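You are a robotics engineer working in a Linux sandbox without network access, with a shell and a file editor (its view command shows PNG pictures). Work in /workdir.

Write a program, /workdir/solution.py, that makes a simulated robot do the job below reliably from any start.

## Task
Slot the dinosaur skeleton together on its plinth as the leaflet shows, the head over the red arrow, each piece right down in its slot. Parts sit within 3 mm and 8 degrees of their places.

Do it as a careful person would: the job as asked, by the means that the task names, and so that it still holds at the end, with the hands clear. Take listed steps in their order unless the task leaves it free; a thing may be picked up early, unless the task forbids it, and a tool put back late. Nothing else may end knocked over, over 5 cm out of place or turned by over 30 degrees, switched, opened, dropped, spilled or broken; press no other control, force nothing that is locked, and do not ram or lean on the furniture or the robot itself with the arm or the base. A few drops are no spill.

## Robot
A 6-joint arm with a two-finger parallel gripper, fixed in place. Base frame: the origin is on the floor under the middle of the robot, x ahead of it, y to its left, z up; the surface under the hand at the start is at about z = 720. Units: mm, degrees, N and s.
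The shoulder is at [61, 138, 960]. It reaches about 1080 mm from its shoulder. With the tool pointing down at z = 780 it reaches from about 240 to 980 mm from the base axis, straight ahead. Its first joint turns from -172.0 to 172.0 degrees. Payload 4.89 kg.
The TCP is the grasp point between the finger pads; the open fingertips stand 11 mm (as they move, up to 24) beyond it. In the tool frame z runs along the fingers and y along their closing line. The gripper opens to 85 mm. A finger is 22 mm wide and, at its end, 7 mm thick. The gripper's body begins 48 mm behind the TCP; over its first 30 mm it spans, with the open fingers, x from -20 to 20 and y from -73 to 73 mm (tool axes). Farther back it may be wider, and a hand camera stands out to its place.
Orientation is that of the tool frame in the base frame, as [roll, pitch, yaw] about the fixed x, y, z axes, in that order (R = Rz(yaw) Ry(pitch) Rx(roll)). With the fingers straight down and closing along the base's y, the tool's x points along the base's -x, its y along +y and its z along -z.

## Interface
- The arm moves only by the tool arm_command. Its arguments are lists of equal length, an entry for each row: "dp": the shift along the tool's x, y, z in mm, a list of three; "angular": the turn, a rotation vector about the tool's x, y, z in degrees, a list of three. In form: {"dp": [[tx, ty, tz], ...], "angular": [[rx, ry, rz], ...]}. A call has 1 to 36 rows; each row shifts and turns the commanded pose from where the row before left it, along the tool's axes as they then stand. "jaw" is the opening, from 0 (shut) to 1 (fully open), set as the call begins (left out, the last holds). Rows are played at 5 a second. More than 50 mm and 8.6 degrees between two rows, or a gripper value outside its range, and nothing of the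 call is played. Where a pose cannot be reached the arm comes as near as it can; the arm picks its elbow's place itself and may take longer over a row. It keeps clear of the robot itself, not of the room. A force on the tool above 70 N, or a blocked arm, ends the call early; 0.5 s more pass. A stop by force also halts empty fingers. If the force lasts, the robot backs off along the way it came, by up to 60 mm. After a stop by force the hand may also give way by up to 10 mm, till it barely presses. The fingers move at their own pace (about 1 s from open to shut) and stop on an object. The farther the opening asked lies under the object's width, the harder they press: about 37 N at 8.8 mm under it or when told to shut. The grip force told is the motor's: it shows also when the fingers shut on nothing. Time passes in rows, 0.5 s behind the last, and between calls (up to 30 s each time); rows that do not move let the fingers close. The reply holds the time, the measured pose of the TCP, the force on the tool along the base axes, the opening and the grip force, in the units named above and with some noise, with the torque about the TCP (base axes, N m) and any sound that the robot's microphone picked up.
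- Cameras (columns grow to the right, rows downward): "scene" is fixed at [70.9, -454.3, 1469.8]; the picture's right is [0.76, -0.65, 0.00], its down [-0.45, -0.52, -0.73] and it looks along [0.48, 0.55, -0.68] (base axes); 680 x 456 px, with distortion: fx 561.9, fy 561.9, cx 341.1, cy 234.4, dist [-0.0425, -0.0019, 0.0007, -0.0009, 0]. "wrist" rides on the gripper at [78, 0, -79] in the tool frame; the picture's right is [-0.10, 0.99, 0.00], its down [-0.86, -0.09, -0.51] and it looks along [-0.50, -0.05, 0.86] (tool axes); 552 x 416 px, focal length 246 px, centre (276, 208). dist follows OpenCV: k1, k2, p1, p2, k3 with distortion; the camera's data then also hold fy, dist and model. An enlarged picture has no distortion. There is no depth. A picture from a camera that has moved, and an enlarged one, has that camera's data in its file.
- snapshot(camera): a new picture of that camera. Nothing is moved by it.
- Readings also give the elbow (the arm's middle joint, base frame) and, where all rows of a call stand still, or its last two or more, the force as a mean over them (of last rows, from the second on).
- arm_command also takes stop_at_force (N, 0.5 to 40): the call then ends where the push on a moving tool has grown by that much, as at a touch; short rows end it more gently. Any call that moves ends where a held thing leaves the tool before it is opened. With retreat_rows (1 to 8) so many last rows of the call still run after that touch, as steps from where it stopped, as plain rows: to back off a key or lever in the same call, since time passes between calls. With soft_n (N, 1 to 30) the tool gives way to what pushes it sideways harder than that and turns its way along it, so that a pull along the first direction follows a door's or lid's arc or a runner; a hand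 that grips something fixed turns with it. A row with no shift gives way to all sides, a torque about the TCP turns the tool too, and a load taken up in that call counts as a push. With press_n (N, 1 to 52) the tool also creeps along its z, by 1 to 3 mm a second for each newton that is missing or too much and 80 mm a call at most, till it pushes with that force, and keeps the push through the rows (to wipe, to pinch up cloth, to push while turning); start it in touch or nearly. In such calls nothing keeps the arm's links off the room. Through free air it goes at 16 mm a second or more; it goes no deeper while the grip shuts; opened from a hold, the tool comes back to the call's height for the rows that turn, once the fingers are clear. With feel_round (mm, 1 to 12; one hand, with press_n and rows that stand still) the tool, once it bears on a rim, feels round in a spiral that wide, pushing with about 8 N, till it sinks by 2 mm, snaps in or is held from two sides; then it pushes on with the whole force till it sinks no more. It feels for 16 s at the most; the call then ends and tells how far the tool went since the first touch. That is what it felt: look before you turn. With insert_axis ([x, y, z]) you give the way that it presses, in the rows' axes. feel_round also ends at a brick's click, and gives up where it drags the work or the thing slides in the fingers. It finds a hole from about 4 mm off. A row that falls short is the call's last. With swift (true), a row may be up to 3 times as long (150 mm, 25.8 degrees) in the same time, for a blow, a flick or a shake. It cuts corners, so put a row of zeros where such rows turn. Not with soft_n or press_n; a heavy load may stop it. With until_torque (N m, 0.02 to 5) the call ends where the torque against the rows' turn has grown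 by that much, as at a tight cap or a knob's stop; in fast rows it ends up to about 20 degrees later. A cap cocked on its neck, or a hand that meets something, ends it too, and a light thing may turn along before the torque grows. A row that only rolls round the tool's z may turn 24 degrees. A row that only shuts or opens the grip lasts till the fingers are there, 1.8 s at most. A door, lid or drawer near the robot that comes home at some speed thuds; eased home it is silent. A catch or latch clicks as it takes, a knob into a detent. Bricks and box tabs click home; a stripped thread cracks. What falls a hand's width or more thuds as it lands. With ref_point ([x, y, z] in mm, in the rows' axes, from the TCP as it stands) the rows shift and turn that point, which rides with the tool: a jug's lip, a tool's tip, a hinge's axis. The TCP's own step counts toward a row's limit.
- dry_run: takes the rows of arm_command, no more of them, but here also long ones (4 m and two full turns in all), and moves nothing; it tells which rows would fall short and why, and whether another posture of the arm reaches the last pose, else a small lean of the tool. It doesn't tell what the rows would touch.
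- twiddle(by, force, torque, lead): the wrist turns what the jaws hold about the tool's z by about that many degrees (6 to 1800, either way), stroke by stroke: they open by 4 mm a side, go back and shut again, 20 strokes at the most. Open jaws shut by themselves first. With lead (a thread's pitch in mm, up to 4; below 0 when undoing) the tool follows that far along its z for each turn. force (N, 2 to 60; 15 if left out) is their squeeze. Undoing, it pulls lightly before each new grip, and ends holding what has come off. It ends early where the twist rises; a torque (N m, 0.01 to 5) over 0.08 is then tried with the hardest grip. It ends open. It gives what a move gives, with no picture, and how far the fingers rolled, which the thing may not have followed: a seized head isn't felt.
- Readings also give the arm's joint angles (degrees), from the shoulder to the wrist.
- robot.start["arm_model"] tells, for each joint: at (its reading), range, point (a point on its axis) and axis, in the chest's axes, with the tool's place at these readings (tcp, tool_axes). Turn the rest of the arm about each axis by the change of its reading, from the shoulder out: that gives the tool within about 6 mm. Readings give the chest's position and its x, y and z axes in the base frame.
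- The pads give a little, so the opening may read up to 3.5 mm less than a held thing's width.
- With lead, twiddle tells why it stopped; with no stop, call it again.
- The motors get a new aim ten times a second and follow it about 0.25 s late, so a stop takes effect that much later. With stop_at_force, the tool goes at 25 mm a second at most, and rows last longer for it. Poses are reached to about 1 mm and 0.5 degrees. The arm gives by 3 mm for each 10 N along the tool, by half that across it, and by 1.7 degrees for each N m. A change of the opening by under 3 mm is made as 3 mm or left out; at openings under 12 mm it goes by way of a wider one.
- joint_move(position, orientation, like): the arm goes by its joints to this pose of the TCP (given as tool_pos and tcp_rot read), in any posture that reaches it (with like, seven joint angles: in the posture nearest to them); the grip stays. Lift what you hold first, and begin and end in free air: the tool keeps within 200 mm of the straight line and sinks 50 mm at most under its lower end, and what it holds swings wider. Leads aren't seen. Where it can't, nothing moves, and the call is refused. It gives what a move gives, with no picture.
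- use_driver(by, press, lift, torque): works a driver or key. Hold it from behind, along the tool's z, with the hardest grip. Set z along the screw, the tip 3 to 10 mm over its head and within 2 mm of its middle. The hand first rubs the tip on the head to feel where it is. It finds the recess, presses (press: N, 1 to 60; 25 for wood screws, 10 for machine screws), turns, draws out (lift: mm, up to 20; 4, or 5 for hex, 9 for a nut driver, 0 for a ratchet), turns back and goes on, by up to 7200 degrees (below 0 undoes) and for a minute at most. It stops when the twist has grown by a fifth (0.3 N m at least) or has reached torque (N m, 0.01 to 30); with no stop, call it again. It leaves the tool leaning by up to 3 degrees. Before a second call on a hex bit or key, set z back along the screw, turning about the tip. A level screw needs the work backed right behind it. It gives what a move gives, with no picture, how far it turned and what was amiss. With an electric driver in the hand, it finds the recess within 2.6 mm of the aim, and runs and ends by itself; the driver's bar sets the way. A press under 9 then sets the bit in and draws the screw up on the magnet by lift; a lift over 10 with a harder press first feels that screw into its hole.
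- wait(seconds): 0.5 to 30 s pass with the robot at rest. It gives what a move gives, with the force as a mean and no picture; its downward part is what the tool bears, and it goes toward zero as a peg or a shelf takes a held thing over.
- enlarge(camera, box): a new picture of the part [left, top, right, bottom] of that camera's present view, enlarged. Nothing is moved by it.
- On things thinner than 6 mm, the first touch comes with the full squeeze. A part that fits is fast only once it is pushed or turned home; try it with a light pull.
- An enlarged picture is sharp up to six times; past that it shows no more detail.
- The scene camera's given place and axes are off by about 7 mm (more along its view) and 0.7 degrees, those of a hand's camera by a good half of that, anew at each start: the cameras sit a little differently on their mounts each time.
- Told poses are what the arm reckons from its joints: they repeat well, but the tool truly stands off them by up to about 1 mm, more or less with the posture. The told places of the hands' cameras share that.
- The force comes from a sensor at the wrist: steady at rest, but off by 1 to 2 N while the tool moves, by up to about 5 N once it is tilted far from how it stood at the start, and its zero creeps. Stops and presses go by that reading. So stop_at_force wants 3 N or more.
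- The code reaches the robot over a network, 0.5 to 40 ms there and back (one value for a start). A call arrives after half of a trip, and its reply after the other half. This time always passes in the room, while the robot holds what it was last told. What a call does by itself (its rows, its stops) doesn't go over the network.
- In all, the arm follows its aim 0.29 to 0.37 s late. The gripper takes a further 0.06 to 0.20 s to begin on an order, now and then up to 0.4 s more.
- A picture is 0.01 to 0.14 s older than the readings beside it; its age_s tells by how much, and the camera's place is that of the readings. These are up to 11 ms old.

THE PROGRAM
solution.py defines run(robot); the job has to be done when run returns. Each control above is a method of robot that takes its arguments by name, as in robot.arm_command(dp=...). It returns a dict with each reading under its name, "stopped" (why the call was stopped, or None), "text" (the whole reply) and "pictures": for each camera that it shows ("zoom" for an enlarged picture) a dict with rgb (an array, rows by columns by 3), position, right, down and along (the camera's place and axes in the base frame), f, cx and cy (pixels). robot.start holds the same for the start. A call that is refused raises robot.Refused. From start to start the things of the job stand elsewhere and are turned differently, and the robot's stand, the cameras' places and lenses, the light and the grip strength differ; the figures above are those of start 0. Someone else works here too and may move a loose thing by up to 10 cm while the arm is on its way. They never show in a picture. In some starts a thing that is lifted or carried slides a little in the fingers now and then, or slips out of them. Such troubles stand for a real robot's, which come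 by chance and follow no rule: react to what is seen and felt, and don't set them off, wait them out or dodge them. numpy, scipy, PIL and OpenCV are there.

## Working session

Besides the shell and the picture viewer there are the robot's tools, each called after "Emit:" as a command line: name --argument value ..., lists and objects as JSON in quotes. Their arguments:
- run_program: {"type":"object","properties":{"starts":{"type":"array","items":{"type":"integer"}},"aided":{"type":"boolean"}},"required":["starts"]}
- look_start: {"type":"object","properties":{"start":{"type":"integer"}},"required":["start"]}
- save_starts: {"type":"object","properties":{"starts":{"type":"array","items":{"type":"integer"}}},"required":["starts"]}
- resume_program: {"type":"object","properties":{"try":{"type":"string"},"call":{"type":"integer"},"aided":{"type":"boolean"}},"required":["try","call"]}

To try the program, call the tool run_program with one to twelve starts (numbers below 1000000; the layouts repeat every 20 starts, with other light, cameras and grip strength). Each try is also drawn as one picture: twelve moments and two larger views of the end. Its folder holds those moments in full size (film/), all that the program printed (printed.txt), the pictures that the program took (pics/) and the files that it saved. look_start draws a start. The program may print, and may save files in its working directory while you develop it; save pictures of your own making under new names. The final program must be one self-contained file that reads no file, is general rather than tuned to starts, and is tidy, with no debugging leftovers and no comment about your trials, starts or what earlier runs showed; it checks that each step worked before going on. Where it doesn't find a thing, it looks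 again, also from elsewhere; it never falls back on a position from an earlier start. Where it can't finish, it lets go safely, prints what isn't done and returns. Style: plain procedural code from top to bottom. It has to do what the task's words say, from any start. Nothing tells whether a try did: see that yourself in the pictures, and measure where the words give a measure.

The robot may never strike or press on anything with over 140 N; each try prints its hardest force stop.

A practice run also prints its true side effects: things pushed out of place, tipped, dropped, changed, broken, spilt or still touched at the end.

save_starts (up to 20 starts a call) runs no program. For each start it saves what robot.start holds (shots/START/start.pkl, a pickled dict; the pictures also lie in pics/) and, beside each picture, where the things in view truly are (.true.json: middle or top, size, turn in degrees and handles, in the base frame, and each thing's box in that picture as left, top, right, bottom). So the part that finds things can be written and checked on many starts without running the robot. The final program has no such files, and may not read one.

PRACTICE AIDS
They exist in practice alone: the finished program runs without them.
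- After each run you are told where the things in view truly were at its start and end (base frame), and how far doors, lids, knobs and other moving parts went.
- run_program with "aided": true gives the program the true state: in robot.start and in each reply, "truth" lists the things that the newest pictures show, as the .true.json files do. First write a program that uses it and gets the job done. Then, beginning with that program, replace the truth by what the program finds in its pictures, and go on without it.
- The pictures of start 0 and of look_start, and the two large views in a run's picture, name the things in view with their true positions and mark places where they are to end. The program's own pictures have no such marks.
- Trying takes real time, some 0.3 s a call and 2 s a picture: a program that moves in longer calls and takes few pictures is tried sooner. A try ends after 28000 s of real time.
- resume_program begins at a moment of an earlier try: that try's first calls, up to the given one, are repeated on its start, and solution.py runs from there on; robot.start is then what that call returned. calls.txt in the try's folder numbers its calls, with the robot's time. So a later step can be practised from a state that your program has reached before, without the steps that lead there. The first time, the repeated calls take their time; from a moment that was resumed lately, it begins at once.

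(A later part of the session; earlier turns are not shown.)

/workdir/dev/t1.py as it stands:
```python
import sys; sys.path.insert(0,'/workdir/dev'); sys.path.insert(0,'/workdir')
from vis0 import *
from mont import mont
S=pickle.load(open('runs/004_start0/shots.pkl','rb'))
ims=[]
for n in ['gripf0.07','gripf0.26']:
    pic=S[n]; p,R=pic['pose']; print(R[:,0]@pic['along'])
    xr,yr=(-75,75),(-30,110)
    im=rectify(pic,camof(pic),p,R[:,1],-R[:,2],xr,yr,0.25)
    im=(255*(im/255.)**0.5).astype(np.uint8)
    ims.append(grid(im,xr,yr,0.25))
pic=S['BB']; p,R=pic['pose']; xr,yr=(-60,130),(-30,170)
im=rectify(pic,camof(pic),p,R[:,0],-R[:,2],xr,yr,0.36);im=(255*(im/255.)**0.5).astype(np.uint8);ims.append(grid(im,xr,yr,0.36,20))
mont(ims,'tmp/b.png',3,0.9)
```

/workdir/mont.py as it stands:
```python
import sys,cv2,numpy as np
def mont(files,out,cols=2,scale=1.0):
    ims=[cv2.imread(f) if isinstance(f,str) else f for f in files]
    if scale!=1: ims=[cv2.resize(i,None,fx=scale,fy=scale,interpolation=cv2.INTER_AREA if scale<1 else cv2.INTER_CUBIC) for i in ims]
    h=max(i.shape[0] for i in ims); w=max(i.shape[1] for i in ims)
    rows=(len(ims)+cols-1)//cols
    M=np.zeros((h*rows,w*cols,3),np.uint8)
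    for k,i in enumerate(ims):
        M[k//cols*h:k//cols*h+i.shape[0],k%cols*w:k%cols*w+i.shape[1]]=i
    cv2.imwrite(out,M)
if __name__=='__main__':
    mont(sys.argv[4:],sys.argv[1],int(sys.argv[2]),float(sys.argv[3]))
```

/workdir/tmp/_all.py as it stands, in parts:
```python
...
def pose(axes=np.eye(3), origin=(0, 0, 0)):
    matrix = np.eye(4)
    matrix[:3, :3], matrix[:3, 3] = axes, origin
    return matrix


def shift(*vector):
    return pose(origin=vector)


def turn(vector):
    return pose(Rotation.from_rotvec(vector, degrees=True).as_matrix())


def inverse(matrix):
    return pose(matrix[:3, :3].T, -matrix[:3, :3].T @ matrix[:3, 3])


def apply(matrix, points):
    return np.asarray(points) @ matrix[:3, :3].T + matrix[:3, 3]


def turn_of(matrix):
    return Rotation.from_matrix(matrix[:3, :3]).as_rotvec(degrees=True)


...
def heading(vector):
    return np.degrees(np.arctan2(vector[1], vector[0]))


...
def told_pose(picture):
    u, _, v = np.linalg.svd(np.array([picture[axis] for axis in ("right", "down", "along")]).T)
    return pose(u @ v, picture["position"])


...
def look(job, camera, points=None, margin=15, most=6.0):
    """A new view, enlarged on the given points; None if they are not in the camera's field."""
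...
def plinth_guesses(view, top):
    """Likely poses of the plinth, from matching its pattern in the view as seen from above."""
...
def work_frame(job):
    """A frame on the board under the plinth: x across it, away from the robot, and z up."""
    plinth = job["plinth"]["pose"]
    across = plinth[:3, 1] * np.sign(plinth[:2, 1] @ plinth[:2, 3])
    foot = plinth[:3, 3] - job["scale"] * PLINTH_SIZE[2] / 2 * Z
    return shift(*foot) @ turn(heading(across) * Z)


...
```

```bash
cd /workdir && cat src/70_pick.py src/80_place.py src/90_run.py
```

```text
# ---------------------------------------------------------------- taking a piece

def holding(job):
    return 2 < job["reading"]["opening"] < 9


def seat_of(job, piece):
    """Where a piece is to end, given where the parts beneath it now stand."""
    kind, along, scale = piece["kind"], piece["along"], job["scale"]
    built = {body["kind"]: body["pose"] for body in job["skeleton"]}
    floor = built["plinth"] @ shift(0, 0, (PLINTH_SIZE[2] / 2 - PLINTH_SLOT_DEPTH) * scale)
    if kind in LEGS:
        return floor @ shift(along * scale, 0, 0) @ pose(np.c_[Y, Z, X])
    if kind == "backbone":
        hip = scale * crossings("foreleg", 0).max()
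        fore, hind = (apply(built[leg], hip * Y)[:2] for leg in LEGS)
        return (shift(*(fore + hind) / 2, floor[2, 3] + hip) @ turn(heading(fore - hind) * Z)
                @ turn(90 * X))
    foot = crossings("backbone", along).max() - crossings(kind, 0).min()
    return built["backbone"] @ shift(along * scale, foot * scale, 0) @ turn(90 * Y)


def clashes(job, tool, opening):
    """How many edge samples of the skeleton lie in, or very near, the hand at this pose."""
    points = np.vstack([apply(placing_of(job, body, None), KIT[body["kind"]]["edges"][:, 0])
                        for body in job["skeleton"]])
    count = 0
    for shape, placing in hand_plates(tool, opening, 2.0):
        local = apply(inverse(placing), points)
        count += inside(shape, local[abs(local[:, 2]) < shape["half"]]).sum()
    return count


def plan_grip(job, piece):
    """The tool pose for taking a standing piece by its faces, clear of the skeleton."""
    yaw = grip_yaw(job, piece["pose"])
    if piece["kind"] == "backbone":
        swing = heading(seat_of(job, piece)[:3, 0]) - heading(piece["pose"][:3, 0])
        yaw = min(yaw, wrapped(yaw + 180), key=lambda a: max(abs(a), abs(wrapped(a + swing))))
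    grips = [pointing_down(apply(piece["pose"], job["scale"] * np.array([x, y, 0])), yaw)
             @ turn(lean * Y) @ shift(0, 0, -fingertip_reach(THICKNESS))
             for lean in (0, -15, 15, -30, 30) for x, y in GRIPS[piece["kind"]]]
    return min(grips, key=lambda tool: clashes(job, tool, 22))


def between_pads(tool, place):
    """A piece's pose in the tool frame once the pads have squared and centred it."""
    held = inverse(tool) @ place
    normal, up = Y * np.sign(held[1, 2]), unit(held[:3, 1] * (1, 0, 1))
    return pose(np.c_[np.cross(up, normal), up, normal], held[:3, 3] * (1, 0, 1))


def take(job, piece):
    """Grips a standing piece and lifts it out of its rack; False if it is not in the hand then."""
    above = shift(0, 0, corners_of(job, piece)[:, 2].max() - plan_grip(job, piece)[2, 3] + 34)
    travel(job, above @ plan_grip(job, piece), settle=2, jaw=22 / 85)
    view = look(job, "wrist", corners_of(job, piece))
    refine(job, [piece], piece["views"] + [view], [free(piece, [2, 1, 2, 1, 2, 0.7])], (6, 4, 2))
    note("pregrasp", support(job, piece, [view]), six(piece["pose"]), bodies=[piece], views=[view], job=job)  #D
    if support(job, piece, [view]) < 0.3:
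        return False
    grip = plan_grip(job, piece)
    if move(job, above @ grip, grip, step=5, stop_at_force=6):
        set_jaws(job, 0)
    note("grip", job["reading"]["opening"], job["reading"]["gripper_force"], job["reading"]["force"], six(inverse(grip) @ tool_pose(job)))  #D
    if not holding(job):
        set_jaws(job, 22)
        move(job, above @ grip)
        return False
    piece.update(pose=between_pads(tool_pose(job), piece["pose"]), held=True)
    across = job["plinth"]["pose"][:3, 1]
    away = across * np.sign(across @ (grip - job["plinth"]["pose"])[:3, 3])
    move(job, shift(0, 0, 24) @ grip, shift(*(30 * Z + 12 * away)) @ grip, step=8, settle=0)
    return holding(job)


# ---------------------------------------------------------------- measuring the skeleton

def both_views(job, points, margin):
    cameras = ["wrist", "scene"] if job["scene usable"] else ["wrist"]
    return [view for view in (look(job, camera, points, margin) for camera in cameras) if view]


def carry_along(job, number, before):
    """Moves the later parts of the skeleton as this part has moved from the pose before."""
    for body in job["skeleton"][number + 1:]:
        body["pose"] = job["skeleton"][number]["pose"] @ inverse(before) @ body["pose"]


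def locate_plinth(job):
    """Measures the plinth anew, since it stands loose; False if it does not show near its place."""
    plinth, before = job["plinth"], job["plinth"]["pose"]
    views = both_views(job, corners_of(job, plinth), 20)
    align(job, plinth, views, [8, 8, 0, 0, 0, 3], count=1500)
    refine(job, [plinth], views, [free(plinth, [3, 3, 0.3, 0.01, 0.01, 2]),
                                  free(job["mounts"]["scene"], [0.4, 0.4, 0.4, 1e-3, 1e-3, 1e-3])])
    carry_along(job, 0, before)
    note("plinth", [support(job, plinth, [v]) for v in views], six(inverse(before) @ plinth["pose"])[[0, 1, 2, 5]], bodies=[plinth], views=views, job=job)  #D
    return support(job, plinth, views) > 0.5


def follow_backbone(job, views, along):
    """Refits the backbone, which rocks on the nearer leg when it is pushed on beyond that leg."""
    backbone = job["skeleton"][3]
    before, hip = backbone["pose"], np.sign(along) * LEG_PLACE * job["scale"] * X
    align(job, backbone, views, [2, 0, 0, 0, 0, 5], hip, count=400)
    refine(job, [backbone], views, [free(backbone, [1.5, 0.03, 0.5, 0.5, 0.05, 2], hip)], (4, 2, 2))
    carry_along(job, 3, before)
    note(None, bodies=[backbone], views=views, job=job)  #D


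def measure_joint(job, piece):
    """Measures how the piece sits in the fingers, and the parts beneath that it slots into."""
    bearers = job["skeleton"][1:3] if piece["kind"] == "backbone" else job["skeleton"][3:4]
    corners = corners_of(job, piece)
    views = both_views(job, np.vstack([corners, corners - 35 * Z]), 20)
    pads = apply(inverse(piece["pose"]), 15 * Z)
    _b = [b["pose"] for b in [piece] + bearers]  #D
    align(job, piece, views[1:], [5, 5, 0, 0, 0, 8], pads)
    freedoms = [free(piece, [3, 3, 0.3, 0.3, 0.15, 3], pads)]
    freedoms += [free(body, [0.5, 0.2, 0.3, 0.8, 0.15, 0.15]) for body in bearers]
    refine(job, [piece] + bearers, views, freedoms, (6, 4, 3, 2, 2))
    for b, b0 in zip([piece] + bearers, _b): note("joint", b["kind"], [support(job, b, [v]) for v in views], six(inverse(b0) @ b["pose"]))  #D
    note(None, bodies=[piece] + bearers, views=views, job=job)  #D


def gap_to_seat(job, piece, x=0.0):
    """How far a piece, at the place x on its outline, still stands above its seat."""
    placing = placing_of(job, piece, {"tool": tool_pose(job)})
    return apply(inverse(seat_of(job, piece)) @ placing, x * X)[1]


# ---------------------------------------------------------------- slotting a piece in

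def tool_for(job, piece, height):
    """The tool pose that holds a piece so far over its seat; a symmetric one may face either way."""
    place = seat_of(job, piece) @ shift(0, height, 0)
    turns = (0,) if piece["kind"] == "backbone" else (0, 180)
    ahead = heading(work_frame(job)[:3, 0])
    return min((place @ turn(angle * Y) @ inverse(piece["pose"]) for angle in turns),
               key=lambda tool: abs(wrapped(tool_yaw(tool) - ahead)))


def _state(job, piece, what):  #D
    seat = seat_of(job, piece); j = crossings(piece["kind"], 0).min() * (piece["kind"] not in LEGS) * Y  #D
    note("  " + what, apply(inverse(seat) @ tool_pose(job) @ piece["pose"], j) - j, np.array(job["reading"]["force"]) @ seat[:3, :3], np.degrees(seat[2, 2]), (job["reading"]["stopped"] or "")[:50])  #D
def enter_plinth(job, piece):
    """Gets a leg's feet into their slot, which has no lead-in; False if they stay on its rim.

    The leg leans, so that the low edge of its feet dips into the slot. Under a light push it slides
    up to the slot's wall and is then righted.
    """
    rim = PLINTH_SLOT_DEPTH * job["scale"]
    mouth = tool_for(job, piece, rim + 1.5) @ piece["pose"]
    rows = [(-1.8, 10)] * 5 + [(offset, 10) for offset in np.linspace(-1.2, 4, 9)]
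    rows += zip(np.linspace(4, 0.5, 11), np.linspace(10, 0, 11))
    poses = [mouth @ shift(0, 0, offset) @ turn(lean * X) @ inverse(piece["pose"])
             for offset, lean in rows]
    move(job, poses[0], step=5)
    move(job, *poses[1:], settle=3, press_n=4.5)
    _state(job, piece, "enter")  #D
    return gap_to_seat(job, piece) < rim - 1.5


def enter_joint(job, piece):
    """Lowers the held piece halfway into its joint; False if it meets the rim instead."""
    move(job, tool_for(job, piece, JOINT_DEPTH + 3), step=5)
    move(job, tool_for(job, piece, 13), step=1.5, stop_at_force=12)
    _state(job, piece, "enter")  #D
    return gap_to_seat(job, piece) < 18


def push_home(job, piece, idle_force):
    """Pushes the held piece down its tight slot in short strokes, until it bears on its seat.

    The hand gives way to side loads, and leans with the backbone where the push rocks that.
    """
    last_gap = last_push = np.inf
    for _ in range(20):
        rocks = abs(piece["along"]) > LEG_PLACE
        if rocks:
            follow_backbone(job, [look(job, "wrist")], piece["along"])
        _state(job, piece, "push")  #D
        gap, load = gap_to_seat(job, piece), job["reading"]["force"] - idle_force
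        bears = gap < 1.5 and last_gap - gap < 0.4 and load[2] > last_push + 1
        if bears or gap < -1.2 or load[2] > (18 if rocks else 25) or not holding(job):
            return
        tool, seat = tool_pose(job), seat_of(job, piece)
        foot, across = (tool @ piece["pose"])[:3, 3], seat[:3, 0]
        lean = 0 * across * (across @ turn_of(tool_for(job, piece, gap) @ inverse(tool)))
        stroke = np.clip(0.2 * load, -0.8, 0.8) * (1, 1, 0) - np.clip(gap, 1.2, 2.5) * seat[:3, 1]
        move(job, shift(*(foot + stroke)) @ turn(lean) @ shift(*-foot) @ tool)
        last_gap, last_push = gap, load[2]


def slot_in(job, piece):
    """Carries the held piece to its slot, pushes it home and lets go; False if it is not in."""
    hover = JOINT_DEPTH + 14
    load = tool_pose(job)[2, 3] - corners_of(job, piece)[:, 2].min() - 20
    job["bodies"] = job["skeleton"] + [piece]
    travel(job, tool_for(job, piece, hover), load, settle=2)
    for _ in range(3):
        if not holding(job):
            note("LOST", job["reading"]["text"])  #D
            break
        idle_force = np.array(job["reading"]["force"])
        locate_plinth(job)
        measure_joint(job, piece)
        if (enter_plinth if piece["kind"] in LEGS else enter_joint)(job, piece):
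            push_home(job, piece, idle_force)
            piece.update(pose=tool_pose(job) @ piece["pose"], held=False)
            job["skeleton"].append(piece)
            set_jaws(job, 10 if piece["kind"].endswith("rib") else 13)
            move_by(job, 45 * piece["pose"][:3, 1], step=8, settle=2)
            break
        move(job, tool_for(job, piece, hover), step=5, settle=2)
    job["bodies"] = job["skeleton"]
    return not piece["held"]


# ---------------------------------------------------------------- checking and pressing home

def proud_joints(job, piece):
    """The joints of a placed piece, and of the backbone, that are not right down: (part, x, gap)."""
    locate_plinth(job)
    parts = [piece] + [body for body in job["skeleton"][3:4] if body is not piece]
    views = both_views(job, np.vstack([corners_of(job, part) for part in parts]), 15)
    if abs(piece["along"]) > LEG_PLACE:
        follow_backbone(job, views, piece["along"])
    for backbone in job["skeleton"][3:4]:
        before = backbone["pose"]
        refine(job, [backbone], views, [free(backbone, [1.5, 1.5, 0.2, 0.8, 0.1, 1])])
        carry_along(job, 3, before)
    if piece["kind"] != "backbone":
        slot = crossings(piece["kind"], 0).min() * job["scale"] * (piece["kind"] not in LEGS) * Y
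        refine(job, [piece], views, [free(piece, [0.3, 2, 0.5, 1.5, 1.5, 1.5], slot)])
    joints = [(part, x, gap_to_seat(job, part, x)) for part in parts
              for x in ((-LEG_PLACE, LEG_PLACE) if part["kind"] == "backbone" else (0,))]
    note("CHECK", piece["kind"], [j[2] for j in joints], [support(job, p, views) for p in parts], bodies=parts, views=views, job=job)  #D
    return [joint for joint in joints if joint[2] > 1.5]


def press_down(job, part, x, gap):
    """Presses on a part's top, above one of its joints, with the shut fingertips."""
    top = max(crossings(part["kind"], x + side).max() for side in (-6, 0, 6))
    point = apply(placing_of(job, part, None), (x, top, 0))
    tool = pointing_down(point + fingertip_reach(0) * Z, heading(work_frame(job)[:3, 0]))
    force = 14 if abs(part["along"]) > LEG_PLACE else 25
    travel(job, shift(0, 0, 7) @ tool, jaw=0)
    move(job, shift(0, 0, -gap - 12) @ tool, step=1.5, stop_at_force=force)
    note("  press", part["kind"], x, gap, (tool - tool_pose(job))[2, 3], job["reading"]["force"], (job["reading"]["stopped"] or "")[:50])  #D
    move(job, shift(0, 0, 35) @ tool, step=8, settle=2)


def make_sure(job, piece):
    """Looks whether a placed piece and the backbone are right down, and presses what is not."""
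    for _ in range(4):
        proud = proud_joints(job, piece)
        if not proud:
            return True
        press_down(job, *proud[0])
    return not proud_joints(job, piece)


# ---------------------------------------------------------------- the job

def run(robot):
    job = {"robot": robot, "reading": robot.start, "scale": 1.0, "bodies": [],
           "mounts": {"wrist": {"pose": pose()}, "scene": {"pose": pose()}}}
    globals()["JOB"] = job  #D
    job["hand camera"] = inverse(tool_pose(job)) @ told_pose(robot.start["pictures"]["wrist"])
    job["plinth"] = find_plinth(job)
    calibrate_hand_camera(job)
    job["bodies"] = job["skeleton"] = [job["plinth"]]
    survey(job)
    note("scale", job["scale"], job["scene usable"], six(job["plinth"]["pose"]))  #D
    for kind, along in STEPS:
        piece = find_piece(job, kind)
        if piece:
            piece["along"] = along
        if not (piece and take(job, piece) and slot_in(job, piece)):
            print("Not done:", kind)
            return
        make_sure(job, piece)
```

```bash
cd /workdir && cat src/10_models.py; for f in dev/note.py dev/rec.py dev/replay.py dev/state.py dev/x0.py dev/x1.py dev/tr.py dev/prof.py; do echo "#### $f"; cat $f; done
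```

```text
# Outlines of the kit's plates in mm at nominal size. The cross pieces are symmetric: their right
# halves are given, with y up from the foot.
HALF_OUTLINES = {
    "foreleg": """
        12.5,73 21.2,53.9 19.3,30.6 16.4,17.5 16.3,1.4 17.8,0 34.1,0 35.6,1.4 35.7,17 31.7,30.7
        38.5,53.8 35.7,78.8 21.3,103.9 11.7,105.9 5.2,105.7 3.2,102.6 3.2,92.4""",
    "hind leg": """
        15.5,73.1 29.8,54 27.9,31 25,17.4 25,1.9 26.2,0 42.9,0 44.4,1.5 44.3,17.7 40.4,30.8
        47.2,54 44.4,79 26.5,104 12.7,105.9 5.2,105.9 3.2,102.9 3.2,92.6""",
    "large rib": """
        3.2,60.6 3.2,50.1 5.1,47.1 10.4,47.2 11.5,48.4 12.1,54.7 14.2,55.1 20.8,50.4 27.7,42.5
        31.8,34.9 35.2,24.6 36.9,12.5 35.9,1.3 37.1,0 43.4,0 44.7,1.4 45.4,13.9 43.7,27.8
        39.2,41.8 32.1,53.9 23.8,62.5 12.1,69.7 11.4,72.1 8.5,73 7.6,85.7 3.7,89.5""",
    "medium rib": """
        3.2,49.9 3.2,39.5 5.1,36.5 10,36.5 11.4,37.5 11.7,42.9 14,43.7 18.8,39.9 24.2,32.7
        27.9,24.2 29.4,16.9 29.7,9.6 28.6,1.3 30.2,0 36.5,0 37.8,1.6 38.7,12.3 37.1,24.6 33.7,35.4
        27.5,46 20.7,52.8 12.1,58.4 11.4,61 8.8,62.5 7.4,74.6 4.4,78.7""",
    "small rib": """
        3.2,38.4 3.2,27.9 5.1,25 10.3,25 11.4,26 11.8,29.7 14.1,30.5 16.7,27.8 20,22.2 21.8,15.5
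        21.9,8.1 20.4,1.4 21.7,0 28.3,0 29.8,1.3 30.9,11 29.9,21.3 26.2,31.6 20.9,39.2 12,46.5
        11.5,49.3 8.7,51 7.9,63.5 4,67.4""",
    "tail bone": """
        3.2,12.5 3.2,2.9 5.2,0 11.4,0 12.6,1.3 12.6,12.5 19.6,18.8 19.2,20.9 8.5,25.6 6.7,36.6
        2.8,39.5""",
    "frill": """
        3.2,14.5 3.2,2.9 5.2,0 18.5,0 19.9,2.7 25.7,6.3 31.3,11.4 35.8,17.9 38.2,24.6 42.7,26.4
        44.8,29.9 43.6,34.7 37.9,37.9 36.7,41.8 39.6,46.2 38.6,51 34.2,53.4 29.3,52.1 25.2,56.4
        24.7,62.3 21.1,65.2 16.8,64.8 13.8,62 6.5,63.7 5,67.2 1.5,69.4""",
    "horns": """
        3.2,12.3 3.2,2.8 5.1,0 13.2,0 15.2,17 23.8,32.3 25.7,52.2 24.7,53.2 21.3,53.3 14.7,35.6
        5.5,27.5""",
}
# The backbone has x toward the head and its origin midway between the ends of its two leg slots.
BACKBONE_OUTLINE = """
    -207.2,-27.8 -206.2,-28.8 -182.6,-28.8 -142.3,-20.6 -106.4,-14.3 -82.2,-13.5 -80.2,-10.4
    -80.2,0.1 -73.9,0.1 -73.9,-9.8 -72.7,-12.4 -39.2,-4.8 -0.1,1 39.1,-4.8 72.7,-12.4 73.9,-10.4
    73.9,0 80.1,0 80.3,-10.6 82.1,-13.3 102,-13.4 125.8,-25 148.5,-28.8 182.8,-28.9 188.5,-22.1
    176.3,-17.6 176.5,-15.4 187.3,-15.6 195.7,-20.3 197.8,-19.5 195.2,-6 182.8,5.7 179.4,25.7
    177.8,26 170.3,10.7 163.5,9.8 149,16.5 141.4,17.7 140,15.6 139.9,6.6 133.5,6.7 133.5,15.3
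    131.2,19.1 125.1,20.1 115,19.7 113,16.9 112.9,8 106.6,8 106.6,16.7 104.8,19.2 100,19.3 78,21.9
    57.1,26.9 56.3,25.4 56.2,16.8 49.9,16.7 49.7,25.1 47.2,29.5 36.9,32.1 35.1,29.8 34.9,20.9
    28.7,20.9 28.6,29.6 26.2,33 15.5,34.2 14,31.9 13.9,23 7.7,23 7.5,32.1 5.7,34.8 -0.1,35.2
    -5.5,34.9 -7.2,32.3 -7,23.3 -13.3,23.3 -13.5,32 -15.3,34.4 -26.3,33.6 -28.4,30.4 -28.6,21.8
    -34.9,21.7 -35.2,30.5 -36.5,33 -47.5,30.7 -49.6,26.7 -49.8,18.1 -56.2,17.9 -56,26.3 -57.3,28.4
    -75.9,24.6 -98.1,18.4 -100.7,14 -100.9,5.6 -107.2,5.5 -107.2,13.6 -109.5,15.5 -123.5,11.4
    -126,6.3 -126,-1.9 -132.4,-1.8 -132.3,6.6 -133.5,8.4 -148.5,3.8 -150.9,-1.5 -150.9,-9.9
    -157.5,-9.9 -157.5,-1.1 -158.5,0.3 -182.7,-7.7 -207.1,-23.1"""
#### dev/note.py

# ---- dev notes
import os as _os
_NOTE={'n':0,'dir':None,'quiet':False}
def _fmt(v):
    if isinstance(v,(float,np.floating)): return f'{v:.2f}'
    if isinstance(v,(list,tuple,np.ndarray)): return '['+' '.join(_fmt(x) for x in v)+']'
    return str(v)
def note(*a,bodies=None,views=None,job=None,truth=None):
    n=getattr(globals().get('JOB',{}).get('robot'),'n',0)
    if a[0] is not None:
        line=f'{n} '+' '.join(_fmt(v) for v in a)
        if _NOTE['dir']:
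            if not _NOTE['quiet']: print(line)
        else: open('notes.txt','a').write(line+'\n')
    if views and _NOTE['dir']:
        for k,v in enumerate(views): cv2.imwrite(f"{_NOTE['dir']}/{n:03d}_{a[0] or 'joint'}_{k}.png",draw(job,v,bodies))
#### dev/rec.py

# ---- dev recorder
import pickle as _pk, time as _tm, traceback as _tb
np.set_printoptions(precision=2,suppress=True,linewidth=200)
def six(T): return np.r_[T[:3,3],turn_of(T)]
def _pack(r):
    r=dict(r); r['pictures']={k:dict(p,rgb=cv2.imencode('.png',p['rgb'],[cv2.IMWRITE_PNG_COMPRESSION,1])[1]) for k,p in r.get('pictures',{}).items()}; return r
class _Rec:
    def __init__(s,robot):
        s._r=robot; s.start=robot.start; s.Refused=robot.Refused; s.f=open('rec.pkl','wb'); _pk.dump(('start',{},_pack(robot.start)),s.f); s.n=0
    def __getattr__(s,name):
        def call(**kw):
            r=getattr(s._r,name)(**kw); s.n+=1; _pk.dump((name,kw,_pack(r)),s.f); s.f.flush(); return r
        return call
_run=run
def run(robot):
    t=_tm.process_time()
    try: _run(_Rec(robot))
    except Exception: print(_tb.format_exc())
    print('cpu',round(_tm.process_time()-t))
#### dev/replay.py
exec(open('/workdir/dev/lib.py').read())
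exec(open('/workdir/dev/note.py').read())
import os,shutil
def replay(d,upto=None,quiet=False):
    shutil.rmtree('/workdir/tmp/ov',ignore_errors=True); os.makedirs('/workdir/tmp/ov'); _NOTE.update(dir='/workdir/tmp/ov',quiet=quiet)
    try: run(Replay(d,upto))
    except EndOfRec: pass
    return JOB
if __name__=='__main__' and len(sys.argv)>1 and sys.argv[0].endswith('replay.py'):
    replay(sys.argv[1],int(sys.argv[2]) if len(sys.argv)>2 else None,len(sys.argv)>3)
#### dev/state.py
exec(open('/workdir/dev/replay.py').read())
job=replay(sys.argv[1],int(sys.argv[2]),True)
st={k:job[k] for k in job if k not in('robot','survey','reading')}
for b in job['bodies']: b.pop('views',None)
st['piece']=job['bodies'][-1]; st['start']=job['robot'].start
pickle.dump(st,open('/workdir/tmp/state.pkl','wb'))
#### dev/x0.py
def _load(robot):
    import pickle
    job=pickle.load(open('/workdir/tmp/state.pkl','rb')); job['reading']=robot.start; robot.start=job['start']; job['robot']=robot; globals()['JOB']=job
    return job
#### dev/x1.py
def run(robot):
    job=_load(robot)
    piece=job['piece']
    seat=seat_of(job,'backbone',0)
    def t():
        note("  ", six(inverse(seat) @ tool_pose(job) @ piece["pose"]), np.array(job["reading"]["force"]) @ seat[:3, :3],np.array(job["reading"]["wrist_torque"]) @ seat[:3, :3],job["reading"]["stopped"],[l for l in job['reading']['text'].split('\n') if 'sound' in l or 'click' in l])
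    move_by(job,-18*Z,step=1.2,settle=0); t()
    for k in range(16):
        move_by(job,-1.2*Z,settle=0); t()
        if job['reading']['force'][2]>25: break
#### dev/tr.py
exec(open('/workdir/dev/lib.py').read())
r=load_rec(sys.argv[1]); last={}
for k,(n,kw,rep) in enumerate(r):
    t=rep.get('truth')
    if not t: continue
    for o in (t['things'] if isinstance(t,dict) else t):
        if any(w in o['name'] for w in sys.argv[2:]):
            v=(o['centre'],o['yaw'],o['tilt'],o['foot_top_z'])
            if last.get(o['name'])!=v: print(k,n,o['name'],*v)
            last[o['name']]=v
#### dev/prof.py
import sys,re
for d in sys.argv[1:]:
    print(d); cur=[]
    for l in open(f'/workdir/runs/{d}/notes.txt'):
        m=re.match(r'\d+\s+(push|enter) \[(.*?)\] \[(.*?)\]\s*(\S*)',l)
        if ' inspect ' in l:
            if cur: print(name,' '.join(cur))
            cur=[]; name=re.match(r'\d+ inspect (\D+)',l)[1]
        if m and m[1]=='push': cur.append('%.0f:%.1f'%(float(m[2].split()[1]),float(m[3].split()[1])))
    print(name,' '.join(cur))
```

```bash
cd /workdir && cat dev/lib.py; sed -n '/tail bone/,$p' runs/020_start5/notes.txt | head -150; ls runs/020_start5; ls runs/020_start5/film
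```

```text
import glob,sys,pickle,json,time
sys.path.insert(0,'/workdir')
from mont import mont
_src=''.join(open(f).read() for f in sorted(glob.glob('/workdir/src/*.py')))
open('/workdir/tmp/_all.py','w').write(_src)
exec(compile(_src,'/workdir/tmp/_all.py','exec'))
np.set_printoptions(precision=2,suppress=True,linewidth=200)
NAMES={'hind leg piece':'hind leg','foreleg piece':'foreleg','neck frill':'frill','horn piece':'horns','dinosaur plinth':'plinth'}
def draw(job,view,bodies,up=1,gamma=0.7):
    im=(255*(view['rgb'][:,:,::-1]/255.)**gamma).astype(np.uint8).copy()
    if up!=1: im=cv2.resize(im,None,fx=up,fy=up,interpolation=cv2.INTER_CUBIC)
    for b in bodies:
        px=visible_edges(job,b,view)[1]; off=match_edges(job,b,view,2)['offsets']
        for p,o in zip(px,off):
            cv2.circle(im,tuple((((p+.5)*up-.5)*16).astype(int).tolist()),12,(0,255,0) if abs(o)<1 else (255,0,255),-1,cv2.LINE_AA,4)
    return im
def six(T): return np.r_[T[:3,3],turn_of(T)]
def upright(p,yaw): return shift(*p)@turn(yaw*Z)@turn(90*X)
def load_rec(d):
    out=[]; f=open(f'/workdir/runs/{d}/rec.pkl','rb')
    while True:
        try: out.append(pickle.load(f))
        except EOFError: return out
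def unpack(r):
    r=dict(r); r['pictures']={k:dict(p,rgb=cv2.imdecode(p['rgb'],1)) for k,p in r.get('pictures',{}).items()}; return r
class EndOfRec(Exception): pass
class Replay:
    Refused=KeyError
    def __init__(s,d,upto=None):
        s.rec=load_rec(d); s.start=unpack(s.rec[0][2]); s.n=0; s.upto=upto or len(s.rec)-1
    def __getattr__(s,name):
        def call(**kw):
            s.n+=1
            if s.n>s.upto: raise EndOfRec
            if s.rec[s.n][0]!=name: print('DIVERGED at',s.n,name,s.rec[s.n][0]); raise EndOfRec
            return unpack(s.rec[s.n][2])
        return call
def truth_bodies(things,scale):
    out=[]
    for o in things:
        k=NAMES.get(o['name'],o['name'])
        if k not in KIT: continue
        if k=='plinth': T=shift(*o['centre'])@turn(o['yaw']*Z)
        else:
            mid=(KIT[k]['low']+KIT[k]['high'])/2*scale
            T=upright(o['centre'],o['yaw']+(0 if k=='backbone' else -90))@shift(-mid[0],-mid[1],0)
        out.append({'kind':k,'pose':T})
    return out
321 inspect tail bone 0.78 0.92 [566.82 132.26 727.61 89.88 -2.17 -2.74]
323 pregrasp 0.88 [566.79 132.28 727.60 89.86 -2.21 -2.83]
325 grip 6.10 41.70 [0.50 0.10 0.90] [1.01 0.11 -0.04 -0.00 -0.10 -0.00]
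329 plinth [0.95 0.95] [-0.41 -0.08 0.27 0.02]
331 joint tail bone [0.77 0.88] [-0.32 0.64 0.10 -0.10 -0.00 0.53]
331 joint backbone [0.96 0.80] [0.02 -0.08 0.11 -0.08 -0.07 0.01]
333   enter [0.33 14.65 -0.10] [-0.64 4.70 -0.06] 0.11 
334   push [0.25 14.89 1.18] [-0.63 4.70 -0.01] 0.62 
336   push [-0.42 12.21 1.16] [0.26 4.91 -0.24] 0.87 
338   push [-0.36 10.00 1.18] [0.47 4.90 -0.06] 0.83 
340   push [-0.08 9.37 1.23] [-0.62 9.31 -0.91] 0.96 
342   push [0.04 4.59 -0.02] [1.23 4.39 0.69] 0.77 
344   push [0.07 1.97 0.20] [0.29 5.20 0.07] 0.93 
346   push [0.02 0.27 0.17] [0.19 4.80 0.16] 0.90 
348   push [0.12 -0.27 0.74] [-0.43 7.20 -0.15] 1.01 
350   push [0.15 -0.29 0.85] [-0.96 10.22 -0.94] 1.16 
354 plinth [0.93 0.93] [0.24 -0.05 0.06 0.00]
356 CHECK tail bone [-0.48 0.16 0.26] [0.84 0.81]
374 inspect tail bone 0.69 0.88 [536.53 -412.98 727.62 3.51 125.87 125.36]
376 pregrasp 0.81 [536.48 -412.85 727.68 3.56 125.63 125.66]
378 grip 6.10 42.30 [-0.10 0.00 0.70] [-0.33 -0.22 -0.36 -0.00 -0.30 -0.23]
382 plinth [0.94 0.92] [-0.38 0.37 0.07 -0.01]
384 joint tail bone [0.71 0.88] [0.23 0.10 -0.06 0.03 0.00 0.40]
384 joint backbone [0.95 0.76] [0.05 -0.03 0.25 -0.21 -0.04 -0.09]
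386   enter [-0.13 14.91 -0.47] [-0.29 3.90 -0.69] -0.05 
387   push [0.01 15.52 0.52] [-0.26 3.91 -0.65] 0.60 
389   push [0.25 12.30 1.70] [0.02 3.52 -1.15] 0.80 
391   push [0.33 10.31 1.43] [0.21 4.02 -1.17] 0.70 
393   push [0.67 9.01 1.79] [-0.09 5.83 -1.26] 1.34 
395   push [0.58 8.84 1.78] [-0.74 8.71 -2.26] 2.64 
397   push [0.70 8.55 1.39] [-0.68 9.69 -3.21] 4.51 
399   push [0.75 8.14 0.93] [-1.03 9.50 -2.61] 6.98 
401   push [0.32 4.06 0.08] [0.19 3.05 -0.24] 7.06 
403   push [0.22 1.76 0.43] [1.06 3.61 -0.70] 7.35 
405   push [0.36 -0.33 0.08] [0.35 3.82 -0.74] 7.28 
407   push [0.20 -0.78 0.33] [-0.16 5.15 -0.83] 7.41 
409   push [0.06 -0.51 0.16] [-0.11 5.96 -1.34] 8.37 
411   push [0.72 -1.18 0.09] [-0.22 6.38 -1.16] 9.41 
413   push [0.21 -1.03 0.08] [0.18 7.04 -0.62] 10.59 
415   push [0.38 -0.89 -0.25] [-0.11 7.35 -0.59] 11.06 
417   push [0.65 -1.24 0.04] [-0.11 8.51 -0.19] 11.53 
421 plinth [0.94 0.81] [0.29 -0.33 0.11 -0.05]
423 CHECK tail bone [-1.30 -0.64 21.27] [0.78 0.53]
425   press backbone 77.00 21.27 -3.15 [0.10 0.70 1.70] stopped in row 12: the force on the tool changed b
428 plinth [0.92 0.96] [0.71 0.07 -0.43 0.01]
430 CHECK tail bone [-0.29 -0.04 24.53] [0.81 0.77]
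432   press backbone 77.00 24.53 -0.69 [0.70 0.80 2.20] stopped in row 14: the force on the tool changed b
435 plinth [0.92 0.95] [-0.01 -0.01 -0.14 0.00]
437 CHECK tail bone [-0.28 0.66 26.95] [0.81 0.90]
439   press backbone 77.00 26.95 1.63 [-0.20 0.80 2.10] stopped in row 15: the force on the tool changed b
442 plinth [0.93 0.96] [-0.16 0.07 0.11 0.00]
444 CHECK tail bone [-0.27 0.87 27.11] [0.80 0.90]
446   press backbone 77.00 27.11 2.09 [-0.20 0.50 2.00] stopped in row 16: the force on the tool changed b
449 plinth [0.92 0.96] [0.12 0.24 0.01 0.01]
451 CHECK tail bone [-0.33 0.95 27.06] [0.81 0.92]
469 inspect tail bone 0.63 0.86 [572.68 233.25 727.19 89.90 -2.22 -2.69]
471 pregrasp 0.74 [572.64 233.27 727.17 89.86 -2.20 -2.86]
473 grip 6.10 42.30 [0.50 -0.40 0.80] [0.46 0.15 0.43 -0.10 0.00 -0.02]
477 plinth [0.92 0.74] [-0.64 -0.14 0.11 -0.02]
479 joint tail bone [0.86 0.65] [-0.17 0.20 0.32 -0.09 0.03 0.00]
479 joint backbone [0.93 0.80] [0.01 -0.16 0.21 -0.15 -0.12 0.01]
481   enter [0.32 14.24 -0.39] [0.26 3.42 0.33] 9.46 
482   push [0.33 17.22 0.73] [0.27 3.40 0.46] 11.58 
484   push [0.14 14.68 0.74] [0.84 3.53 0.03] 11.62 
486   push [0.72 12.16 0.75] [0.31 3.66 -0.31] 11.48 
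488   push [0.63 10.32 0.69] [0.05 3.58 0.01] 11.64 
490   push [0.65 8.35 0.42] [-0.07 3.40 -0.61] 11.99 
492   push [0.50 5.18 0.17] [0.42 3.69 1.04] 11.87 
494   push [0.39 3.07 0.28] [0.15 3.67 0.14] 12.01 
496   push [0.85 0.00 0.33] [0.29 3.59 0.52] 11.89 
498   push [0.61 -0.50 0.46] [0.15 3.53 -0.18] 12.20 
500   push [0.94 -0.80 0.58] [0.07 4.92 0.03] 12.33 
504 plinth [0.89 0.67] [-0.06 0.07 -0.02 0.00]
506 CHECK tail bone [-0.72 0.53 27.55] [0.70 0.61]
508   press backbone 77.00 27.55 25.22 [0.40 -0.70 3.00] stopped in row 30: the force on the tool changed b
511 plinth [0.85 0.88] [0.62 -0.04 -0.02 0.03]
513 CHECK tail bone [-0.54 0.74 5.27] [0.43 0.64]
515   press backbone 77.00 5.27 4.98 [0.20 -0.30 2.40] stopped in row 18: the force on the tool changed b
518 plinth [0.91 0.91] [-0.12 0.13 0.12 0.01]
520 CHECK tail bone [-0.72 1.63 2.39] [0.86 0.83]
522   press backbone -77.00 1.63 3.23 [-4.30 2.50 24.50] 
525 plinth [0.93 0.94] [-0.05 0.02 0.08 0.01]
527 CHECK tail bone [-0.83 0.97 0.74] [0.91 0.80]
531 inspect frill 0.88 0.84 [675.85 -395.00 727.33 89.92 -2.22 -2.69]
533 pregrasp 0.39 [675.80 -394.93 727.34 89.90 -2.30 -2.74]
535 grip 6.10 42.80 [0.30 0.00 0.40] [-0.25 0.59 0.54 0.20 0.10 0.09]
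539 plinth [0.93 0.95] [0.58 -0.08 -0.20 -0.02]
541 joint frill [0.82 0.92] [0.06 1.05 0.51 -0.23 -0.04 0.20]
541 joint backbone [0.94 0.91] [0.11 -0.11 -0.04 -0.14 -0.03 0.18]
543   enter [-0.67 15.46 0.53] [-1.03 4.96 -0.15] 0.09 
544   push [-0.46 15.68 0.26] [-1.01 4.96 -0.18] -0.25 
546   push [-0.59 13.37 -0.15] [0.04 5.01 0.67] -0.23 
548   push [-0.27 11.98 -0.10] [0.15 8.42 1.52] -0.41 
550   push [0.07 8.22 0.32] [0.32 5.22 0.43] -0.43 
552   push [0.13 6.48 0.16] [1.48 5.46 -0.24] -0.54 
554   push [-0.11 3.63 0.07] [-0.23 5.29 -0.45] -0.59 
556   push [0.07 1.08 0.27] [-0.07 5.51 0.74] -0.51 
558   push [0.27 -0.31 0.17] [-0.72 5.07 -0.42] -0.49 
560   push [0.32 -0.60 0.40] [0.26 7.02 0.41] -0.50 
564 plinth [0.94 0.95] [-0.24 -0.09 0.07 0.01]
566 CHECK frill [-0.47 1.63 0.65] [0.92 0.95]
568   press backbone -77.00 1.63 2.30 [-0.20 -0.30 2.40] stopped in row 15: the force on the tool changed b
571 plinth [0.91 0.95] [-0.47 0.39 0.05 -0.00]
573 CHECK frill [-0.69 0.86 0.73] [0.72 0.83]
577 inspect horns 0.64 0.87 [537.44 -345.31 727.50 4.44 126.24 126.19]
579 pregrasp 0.89 [537.30 -345.29 727.49 4.53 126.41 126.32]
581 grip 6.10 42.80 [0.00 0.80 0.40] [0.23 -0.56 0.49 0.20 0.30 -0.03]
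585 plinth [0.94 0.95] [0.54 -0.33 -0.21 -0.00]
587 joint horns [0.65 0.87] [-0.11 0.04 -0.10 0.05 0.03 -0.12]
587 joint backbone [0.96 0.89] [0.03 0.02 0.03 -0.05 -0.03 0.16]
589   enter [-1.08 16.01 0.57] [0.77 5.03 1.36] 0.11 
590   push [-0.44 18.41 -0.82] [0.83 5.07 1.16] -2.13 
592   push [-0.02 18.16 -0.77] [-1.04 7.21 1.84] -4.05 
594   push [-0.46 17.85 -0.42] [-0.88 8.68 3.20] -4.92 
596   push [0.10 17.90 -0.92] [-0.32 9.03 3.05] -6.89 
598   push [-0.18 16.33 -0.83] [-0.44 9.51 2.29] -8.12 
600   push [0.01 16.57 -0.75] [-0.15 7.97 2.37] -10.59 
602   push [-0.03 15.58 -0.61] [0.00 9.45 2.24] -11.55 
604   push [-0.15 13.14 -0.19] [-0.36 9.78 2.89] -11.64 
606   push [-0.53 11.14 -0.48] [-0.48 9.48 2.64] -12.32 
608   push [-0.51 9.91 -0.07] [-0.10 10.63 2.10] -12.66 
610   push [-0.35 9.03 0.18] [-0.88 11.75 2.40] -13.21 
612   push [-0.45 8.55 0.03] [-0.87 12.88 1.55] -14.39 
614   push [-0.98 7.95 -0.15] [-0.81 14.95 1.82] -15.64 
616   push [-0.88 2.43 0.33] [-0.32 9.99 0.31] -14.41 
618   push [-1.26 0.49 0.20] [-0.12 9.84 -0.36] -14.83 
620   push [-1.39 -0.76 -0.08] [0.06 10.11 -0.19] -15.14 
622   push [-1.35 -1.40 0.35] [-0.39 9.96 -0.32] -15.11 
626 plinth [0.83 0.86] [-0.22 -0.33 0.12 -0.02]
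628 CHECK horns [-0.64 27.50 0.64] [0.51 0.35]
630   press backbone -77.00 27.50 2.27 [0.70 -0.20 1.60] stopped in row 15: the force on the tool changed b
633 plinth [0.83 0.88] [-0.32 0.05 0.01 -0.01]
635 CHECK horns [-0.75 15.35 -0.45] [0.42 0.51]
637   press backbone -77.00 15.35 -9.63 [0.90 -0.90 1.90] stopped in row 9: the force on the tool changed by
640 plinth [0.91 0.91] [0.08 0.14 0.13 0.00]
642 CHECK horns [-0.43 17.72 -0.42] [0.41 0.51]
644   press backbone -77.00 17.72 -7.39 [0.20 -0.80 1.90] stopped in row 9: the force on the tool changed by
647 plinth [0.91 0.91] [-0.06 0.16 -0.06 -0.01]
649 CHECK horns [-0.33 19.25 -0.40] [0.51 0.56]
651   press backbone -77.00 19.25 -5.96 [-0.30 0.10 2.20] stopped in row 10: the force on the tool changed b
654 plinth [0.92 0.91] [-0.02 0.13 0.05 -0.01]
656 CHECK horns [-0.71 21.66 -0.50] [0.63 0.60]
calls.txt
film
film.png
notes.txt
pics
printed.txt
rec.pkl
solution.py
00_0s.png
01_19s.png
02_64s.png
03_96s.png
04_122s.png
05_186s.png
06_238s.png
07_339s.png
08_426s.png
09_530s.png
10_738s.png
11_812s.png
```

```bash
cd /workdir && cat > /tmp/a.py <<'E'
exec(open('/workdir/dev/lib.py').read())
s=pickle.load(open('shots/0/start.pkl','rb')); print(s['arm_model']); print([k for k in s])
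names=set()
for k in range(20):
    th={}
    L=[]
    for f in sorted(glob.glob(f'shots/{k}/pics/*.true.json')):
        t=json.load(open(f)); t=t['things'] if isinstance(t,dict) else t
        for o in t:
            if not any(o['name']==p['name'] and np.allclose(o['centre'],p['centre']) for p in L): L.append(o)
    p=[o for o in L if 'plinth' in o['name']][0]
    T=shift(*p['centre'])@turn(p['yaw']*Z)
    W=work_frame({'plinth':{'pose':T},'scale':1})
    print(k,np.round(p['centre']),'across',round(heading(W[:3,0])),'head',round((inverse(W)@T)[1,0]),' '.join(o['name'][:5]+str(np.round(apply(inverse(W),o['centre'])[:2]).astype(int).tolist()).replace(' ','') for o in L if any(w in o['name'] for w in('tail bone','frill','horn','leaf'))))
    names|={o['name'] for o in L}
print(names)
E
python3 /tmp/a.py; python3 mont.py tmp/m.png 3 0.75 shots/{1,2,3,4,7,9}/pics/*scene.png
```

```text
{'at': [-0.34, 4.17, 0.0, 111.62, 115.83, 90.0, -0.35], 'range': [[-170.0, 170.0], [-95.0, 112.0], [0.0, 0.0], [2.0, 164.0], [-66.0, 273.0], [-170.0, 170.0], [-175.0, 175.0]], 'point': [[60.0, 0.0, 0.0], [60.8, 138.0, 0.0], [60.8, 138.0, 0.0], [90.9, 6.8, 423.9], [443.9, 4.7, 253.3], [444.6, 131.7, 253.3], [544.7, 131.1, 153.4]], 'axis': [[0.0, 0.0, 1.0], [0.006, 1.0, 0.0], [0.0, 0.0, 0.0], [0.006, 1.0, 0.0], [-0.006, -1.0, 0.0], [-1.0, 0.006, -0.0007], [0.0007, 0.0, -1.0]], 'slides': [False, False, False, False, False, False, False], 'tcp': [544.8, 131.1, 11.4], 'tool_axes': [[-1.0, -0.0001, -0.0007], [-0.0001, 1.0, 0.0], [0.0007, 0.0, -1.0]]}
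['stopped', 'text', 'time_s', 'tool_pos', 'tcp_rot', 'force', 'wrist_torque', 'opening', 'gripper_force', 'joint angles', 'elbow', 'chest position', 'chest axes', 'pictures', 'arm_model']
0 [569.  51. 739.] across 3 head -1 tail [-50,219] tail [-50,319] tail [-46,-320] neck [91,-294] horn [-48,-254]Traceback (most recent call last):
  File "/tmp/a.py", line 11, in <module>
    p=[o for o in L if 'plinth' in o['name']][0]
      ~~~~~~~~~~~~~~~~~~~~~~~~~~~~~~~~~~~~~~~^^^
IndexError: list index out of range
```

View /workdir/tmp/m.png

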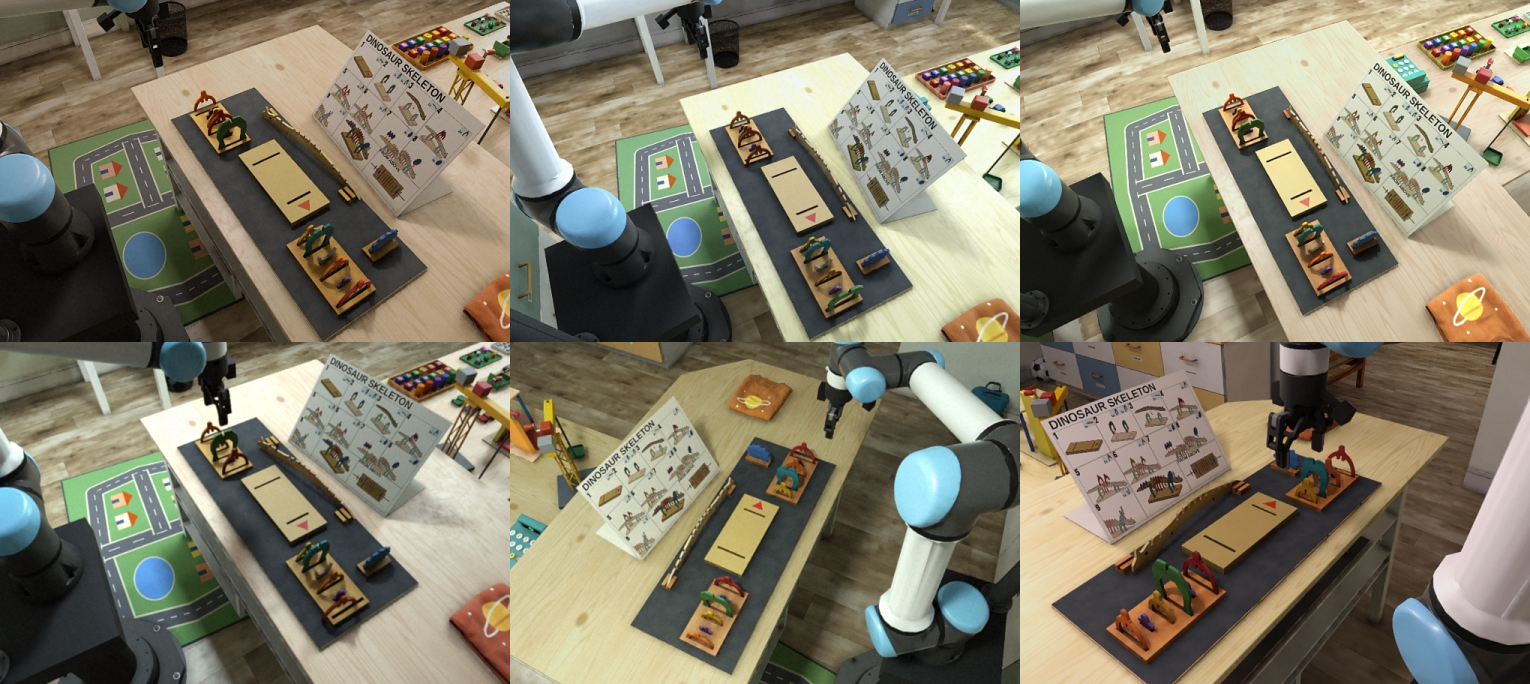

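```bash
cd /workdir && ls shots/1/pics; python3 -c "
import json
t=json.load(open('shots/1/pics/000_scene.true.json')); t=t['things'] if isinstance(t,dict) else t
print([o['name'] for o in t]); print(t[0])"; grep -n "def\|shots" dev/t1.py | head -20
```

```text
000_scene.json
000_scene.png
000_scene.true.json
000_wrist.json
000_wrist.png
000_wrist.true.json
['hind leg piece', 'foreleg piece', 'backbone', 'small rib', 'medium rib', 'large rib', 'large rib', 'medium rib', 'small rib', 'tail bone', 'tail bone', 'tail bone', 'neck frill', 'horn piece']
{'name': 'hind leg piece', 'centre': [544.0, 144.0, 787.0], 'size': [6.0, 94.0, 105.0], 'yaw': -86.0, 'tilt': 0, 'foot_top_z': [734.0, 839.0], 'box': [289, 154, 329, 200]}
4:S=pickle.load(open('runs/004_start0/shots.pkl','rb'))
```

```bash
cd /workdir && cat > dev/ik.py <<'E'
exec(open('/workdir/dev/lib.py').read())
from scipy.optimize import least_squares
def fk(m,q,allp=False):
    T=np.eye(4); P=[]
    for k in range(7):
        p=np.array(m['point'][k]); a=np.array(m['axis'][k]); P.append(apply(T,p))
        T=T@shift(*p)@turn(a*(q[k]-m['at'][k]))@shift(*-p)
    R=T@pose(np.array(m['tool_axes']).T,m['tcp'])
    return (R,np.array(P)) if allp else R
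def ik(m,T,q0):
    def r(q):
        D=inverse(fk(m,q))@T; return np.r_[D[:3,3],5*turn_of(D),1e-3*(q-q0)]
    s=least_squares(r,q0); return s.x,np.linalg.norm(s.fun[:6])
def layouts():
    try: return pickle.load(open('/workdir/tmp/layouts.pkl','rb'))
    except Exception: pass
    out=[]
    for k in range(20):
        s=pickle.load(open(f'/workdir/shots/{k}/start.pkl','rb'))
        class R:
            start=s
            def snapshot(self,camera): return s
        job={'robot':R(),'reading':s,'scale':1.,'bodies':[],'mounts':{'wrist':{'pose':pose()},'scene':{'pose':pose()}}}
        g=plinth_guesses(look(job,'scene'),746)[0]
        L=[]
        for f in sorted(glob.glob(f'/workdir/shots/{k}/pics/*.true.json')):
            t=json.load(open(f)); t=t['things'] if isinstance(t,dict) else t
            for o in t:
                if not any(o['name']==p['name'] and np.allclose(o['centre'],p['centre']) for p in L): L.append(o)
        out.append({'plinth':g,'things':L,'model':s['arm_model'],'chest':pose(np.array(s['chest axes']).T,s['chest position']),'scene':told_pose(s['pictures']['scene'])})
    pickle.dump(out,open('/workdir/tmp/layouts.pkl','wb')); return out
if __name__=='__main__' and sys.argv[0].endswith('ik.py'):
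  for k,l in enumerate(layouts()):
    T=l['plinth']; W=work_frame({'plinth':{'pose':T},'scale':1})
    print(k,np.round(T[:3,3]),'across',round(heading(W[:3,0])),'head',round((inverse(W)@T)[1,0]),'cam',np.round(apply(inverse(W),l['scene'][:3,3])),' '.join(o['name'][:1]+str(np.round(apply(inverse(W),o['centre'])[:2]).astype(int).tolist()).replace(' ','') for o in l['things'] if any(w in o['name'] for w in('tail bone','frill','horn','leaf'))))
E
python3 dev/ik.py
```

```text
0 [578.  62. 736.] across 2 head -1 cam [-525. -498.  743.] t[-63,207] t[-65,307] t[-50,-331] n[86,-303] h[-53,-265]
1 [602. -34. 736.] across 6 head -1 cam [-399. -480.  813.] t[-38,216] t[-34,313] t[-53,-310] n[82,-289] h[-52,-245]
2 [570. -30. 736.] across -6 head -1 cam [-310. -480.  848.] t[-60,228] t[-60,325] t[-57,-298] n[76,-273] h[-59,-232]
3 [ 638. -118.  736.] across -2 head -1 cam [-256. -463.  910.] t[-31,216] t[-30,311] t[-35,-291] n[94,-269] h[-35,-229]
4 [678. -10. 736.] across 2 head -1 cam [-399. -564.  819.] t[-69,213] t[-71,312] t[-50,-322] n[85,-292] h[-54,-256]
5 [602. -90. 736.] across -6 head -1 cam [-606.  453. 1225.] t[-59,218] t[-64,319] t[-32,-328] n[105,-295] h[-37,-260]
6 [546.  42. 736.] across 2 head -1 cam [ -815. -1007.  1226.] t[-41,214] t[-38,310] t[-54,-302] n[78,-282] h[-53,-239]
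7 [ 662. -162.  736.] across -6 head -1 cam [-387.  637. 1193.] t[-63,232] t[-65,333] t[-48,-315] n[89,-285] h[-51,-248]
8 [690.  -2. 736.] across -2 head -1 cam [-389.  481.  840.] t[-44,210] t[-41,310] t[-63,-331] n[75,-311] h[-63,-264]
9 [650. -42. 736.] across 6 head -1 cam [-539.  595.  619.] t[-43,223] t[-43,323] t[-40,-318] n[97,-291] h[-42,-250]
10 [ 626. -290.  736.] across -38 head -1 cam [-462. 1043. 1361.] t[-26,240] t[-24,338] t[-39,-285] n[95,-263] h[-38,-220]
11 [610.  46. 736.] across 2 head -1 cam [-639. -525. 1135.] t[-52,214] t[-48,311] t[-66,-305] n[67,-285] h[-65,-241]
12 [590. -78. 736.] across -6 head -1 cam [-388.  489.  809.] t[-43,210] t[-48,309] t[-19,-323] n[115,-292] h[-23,-257]
13 [654. 142. 736.] across 6 head -1 cam [-412.  467.  864.] t[-61,212] t[-62,312] t[-59,-328] n[78,-302] h[-61,-261]
14 [570. -38. 736.] across -6 head -1 cam [-497. -507.  697.] t[-35,202] t[-37,299] t[-43,-317] n[89,-294] h[-44,-253]
15 [626. -58. 736.] across -6 head -1 cam [-530.  600.  647.] t[-53,225] t[-55,326] t[-36,-324] n[102,-294] h[-40,-256]
16 [598. 342. 736.] across 42 head -1 cam [-533.  902.  900.] t[-54,207] t[-57,307] t[-42,-332] n[94,-304] h[-46,-266]
17 [598. -42. 736.] across 2 head -1 cam [-525. -599.  670.] t[-62,219] t[-62,320] t[-66,-325] n[72,-301] h[-68,-258]
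18 [618. -66. 736.] across 6 head -1 cam [ -80. -601.  890.] t[-49,227] t[-50,324] t[-47,-294] n[85,-268] h[-49,-229]
19 [582. -94. 736.] across -2 head -1 cam [-367.  459.  862.] t[-48,205] t[-50,306] t[-40,-337] n[97,-309] h[-43,-270]
```

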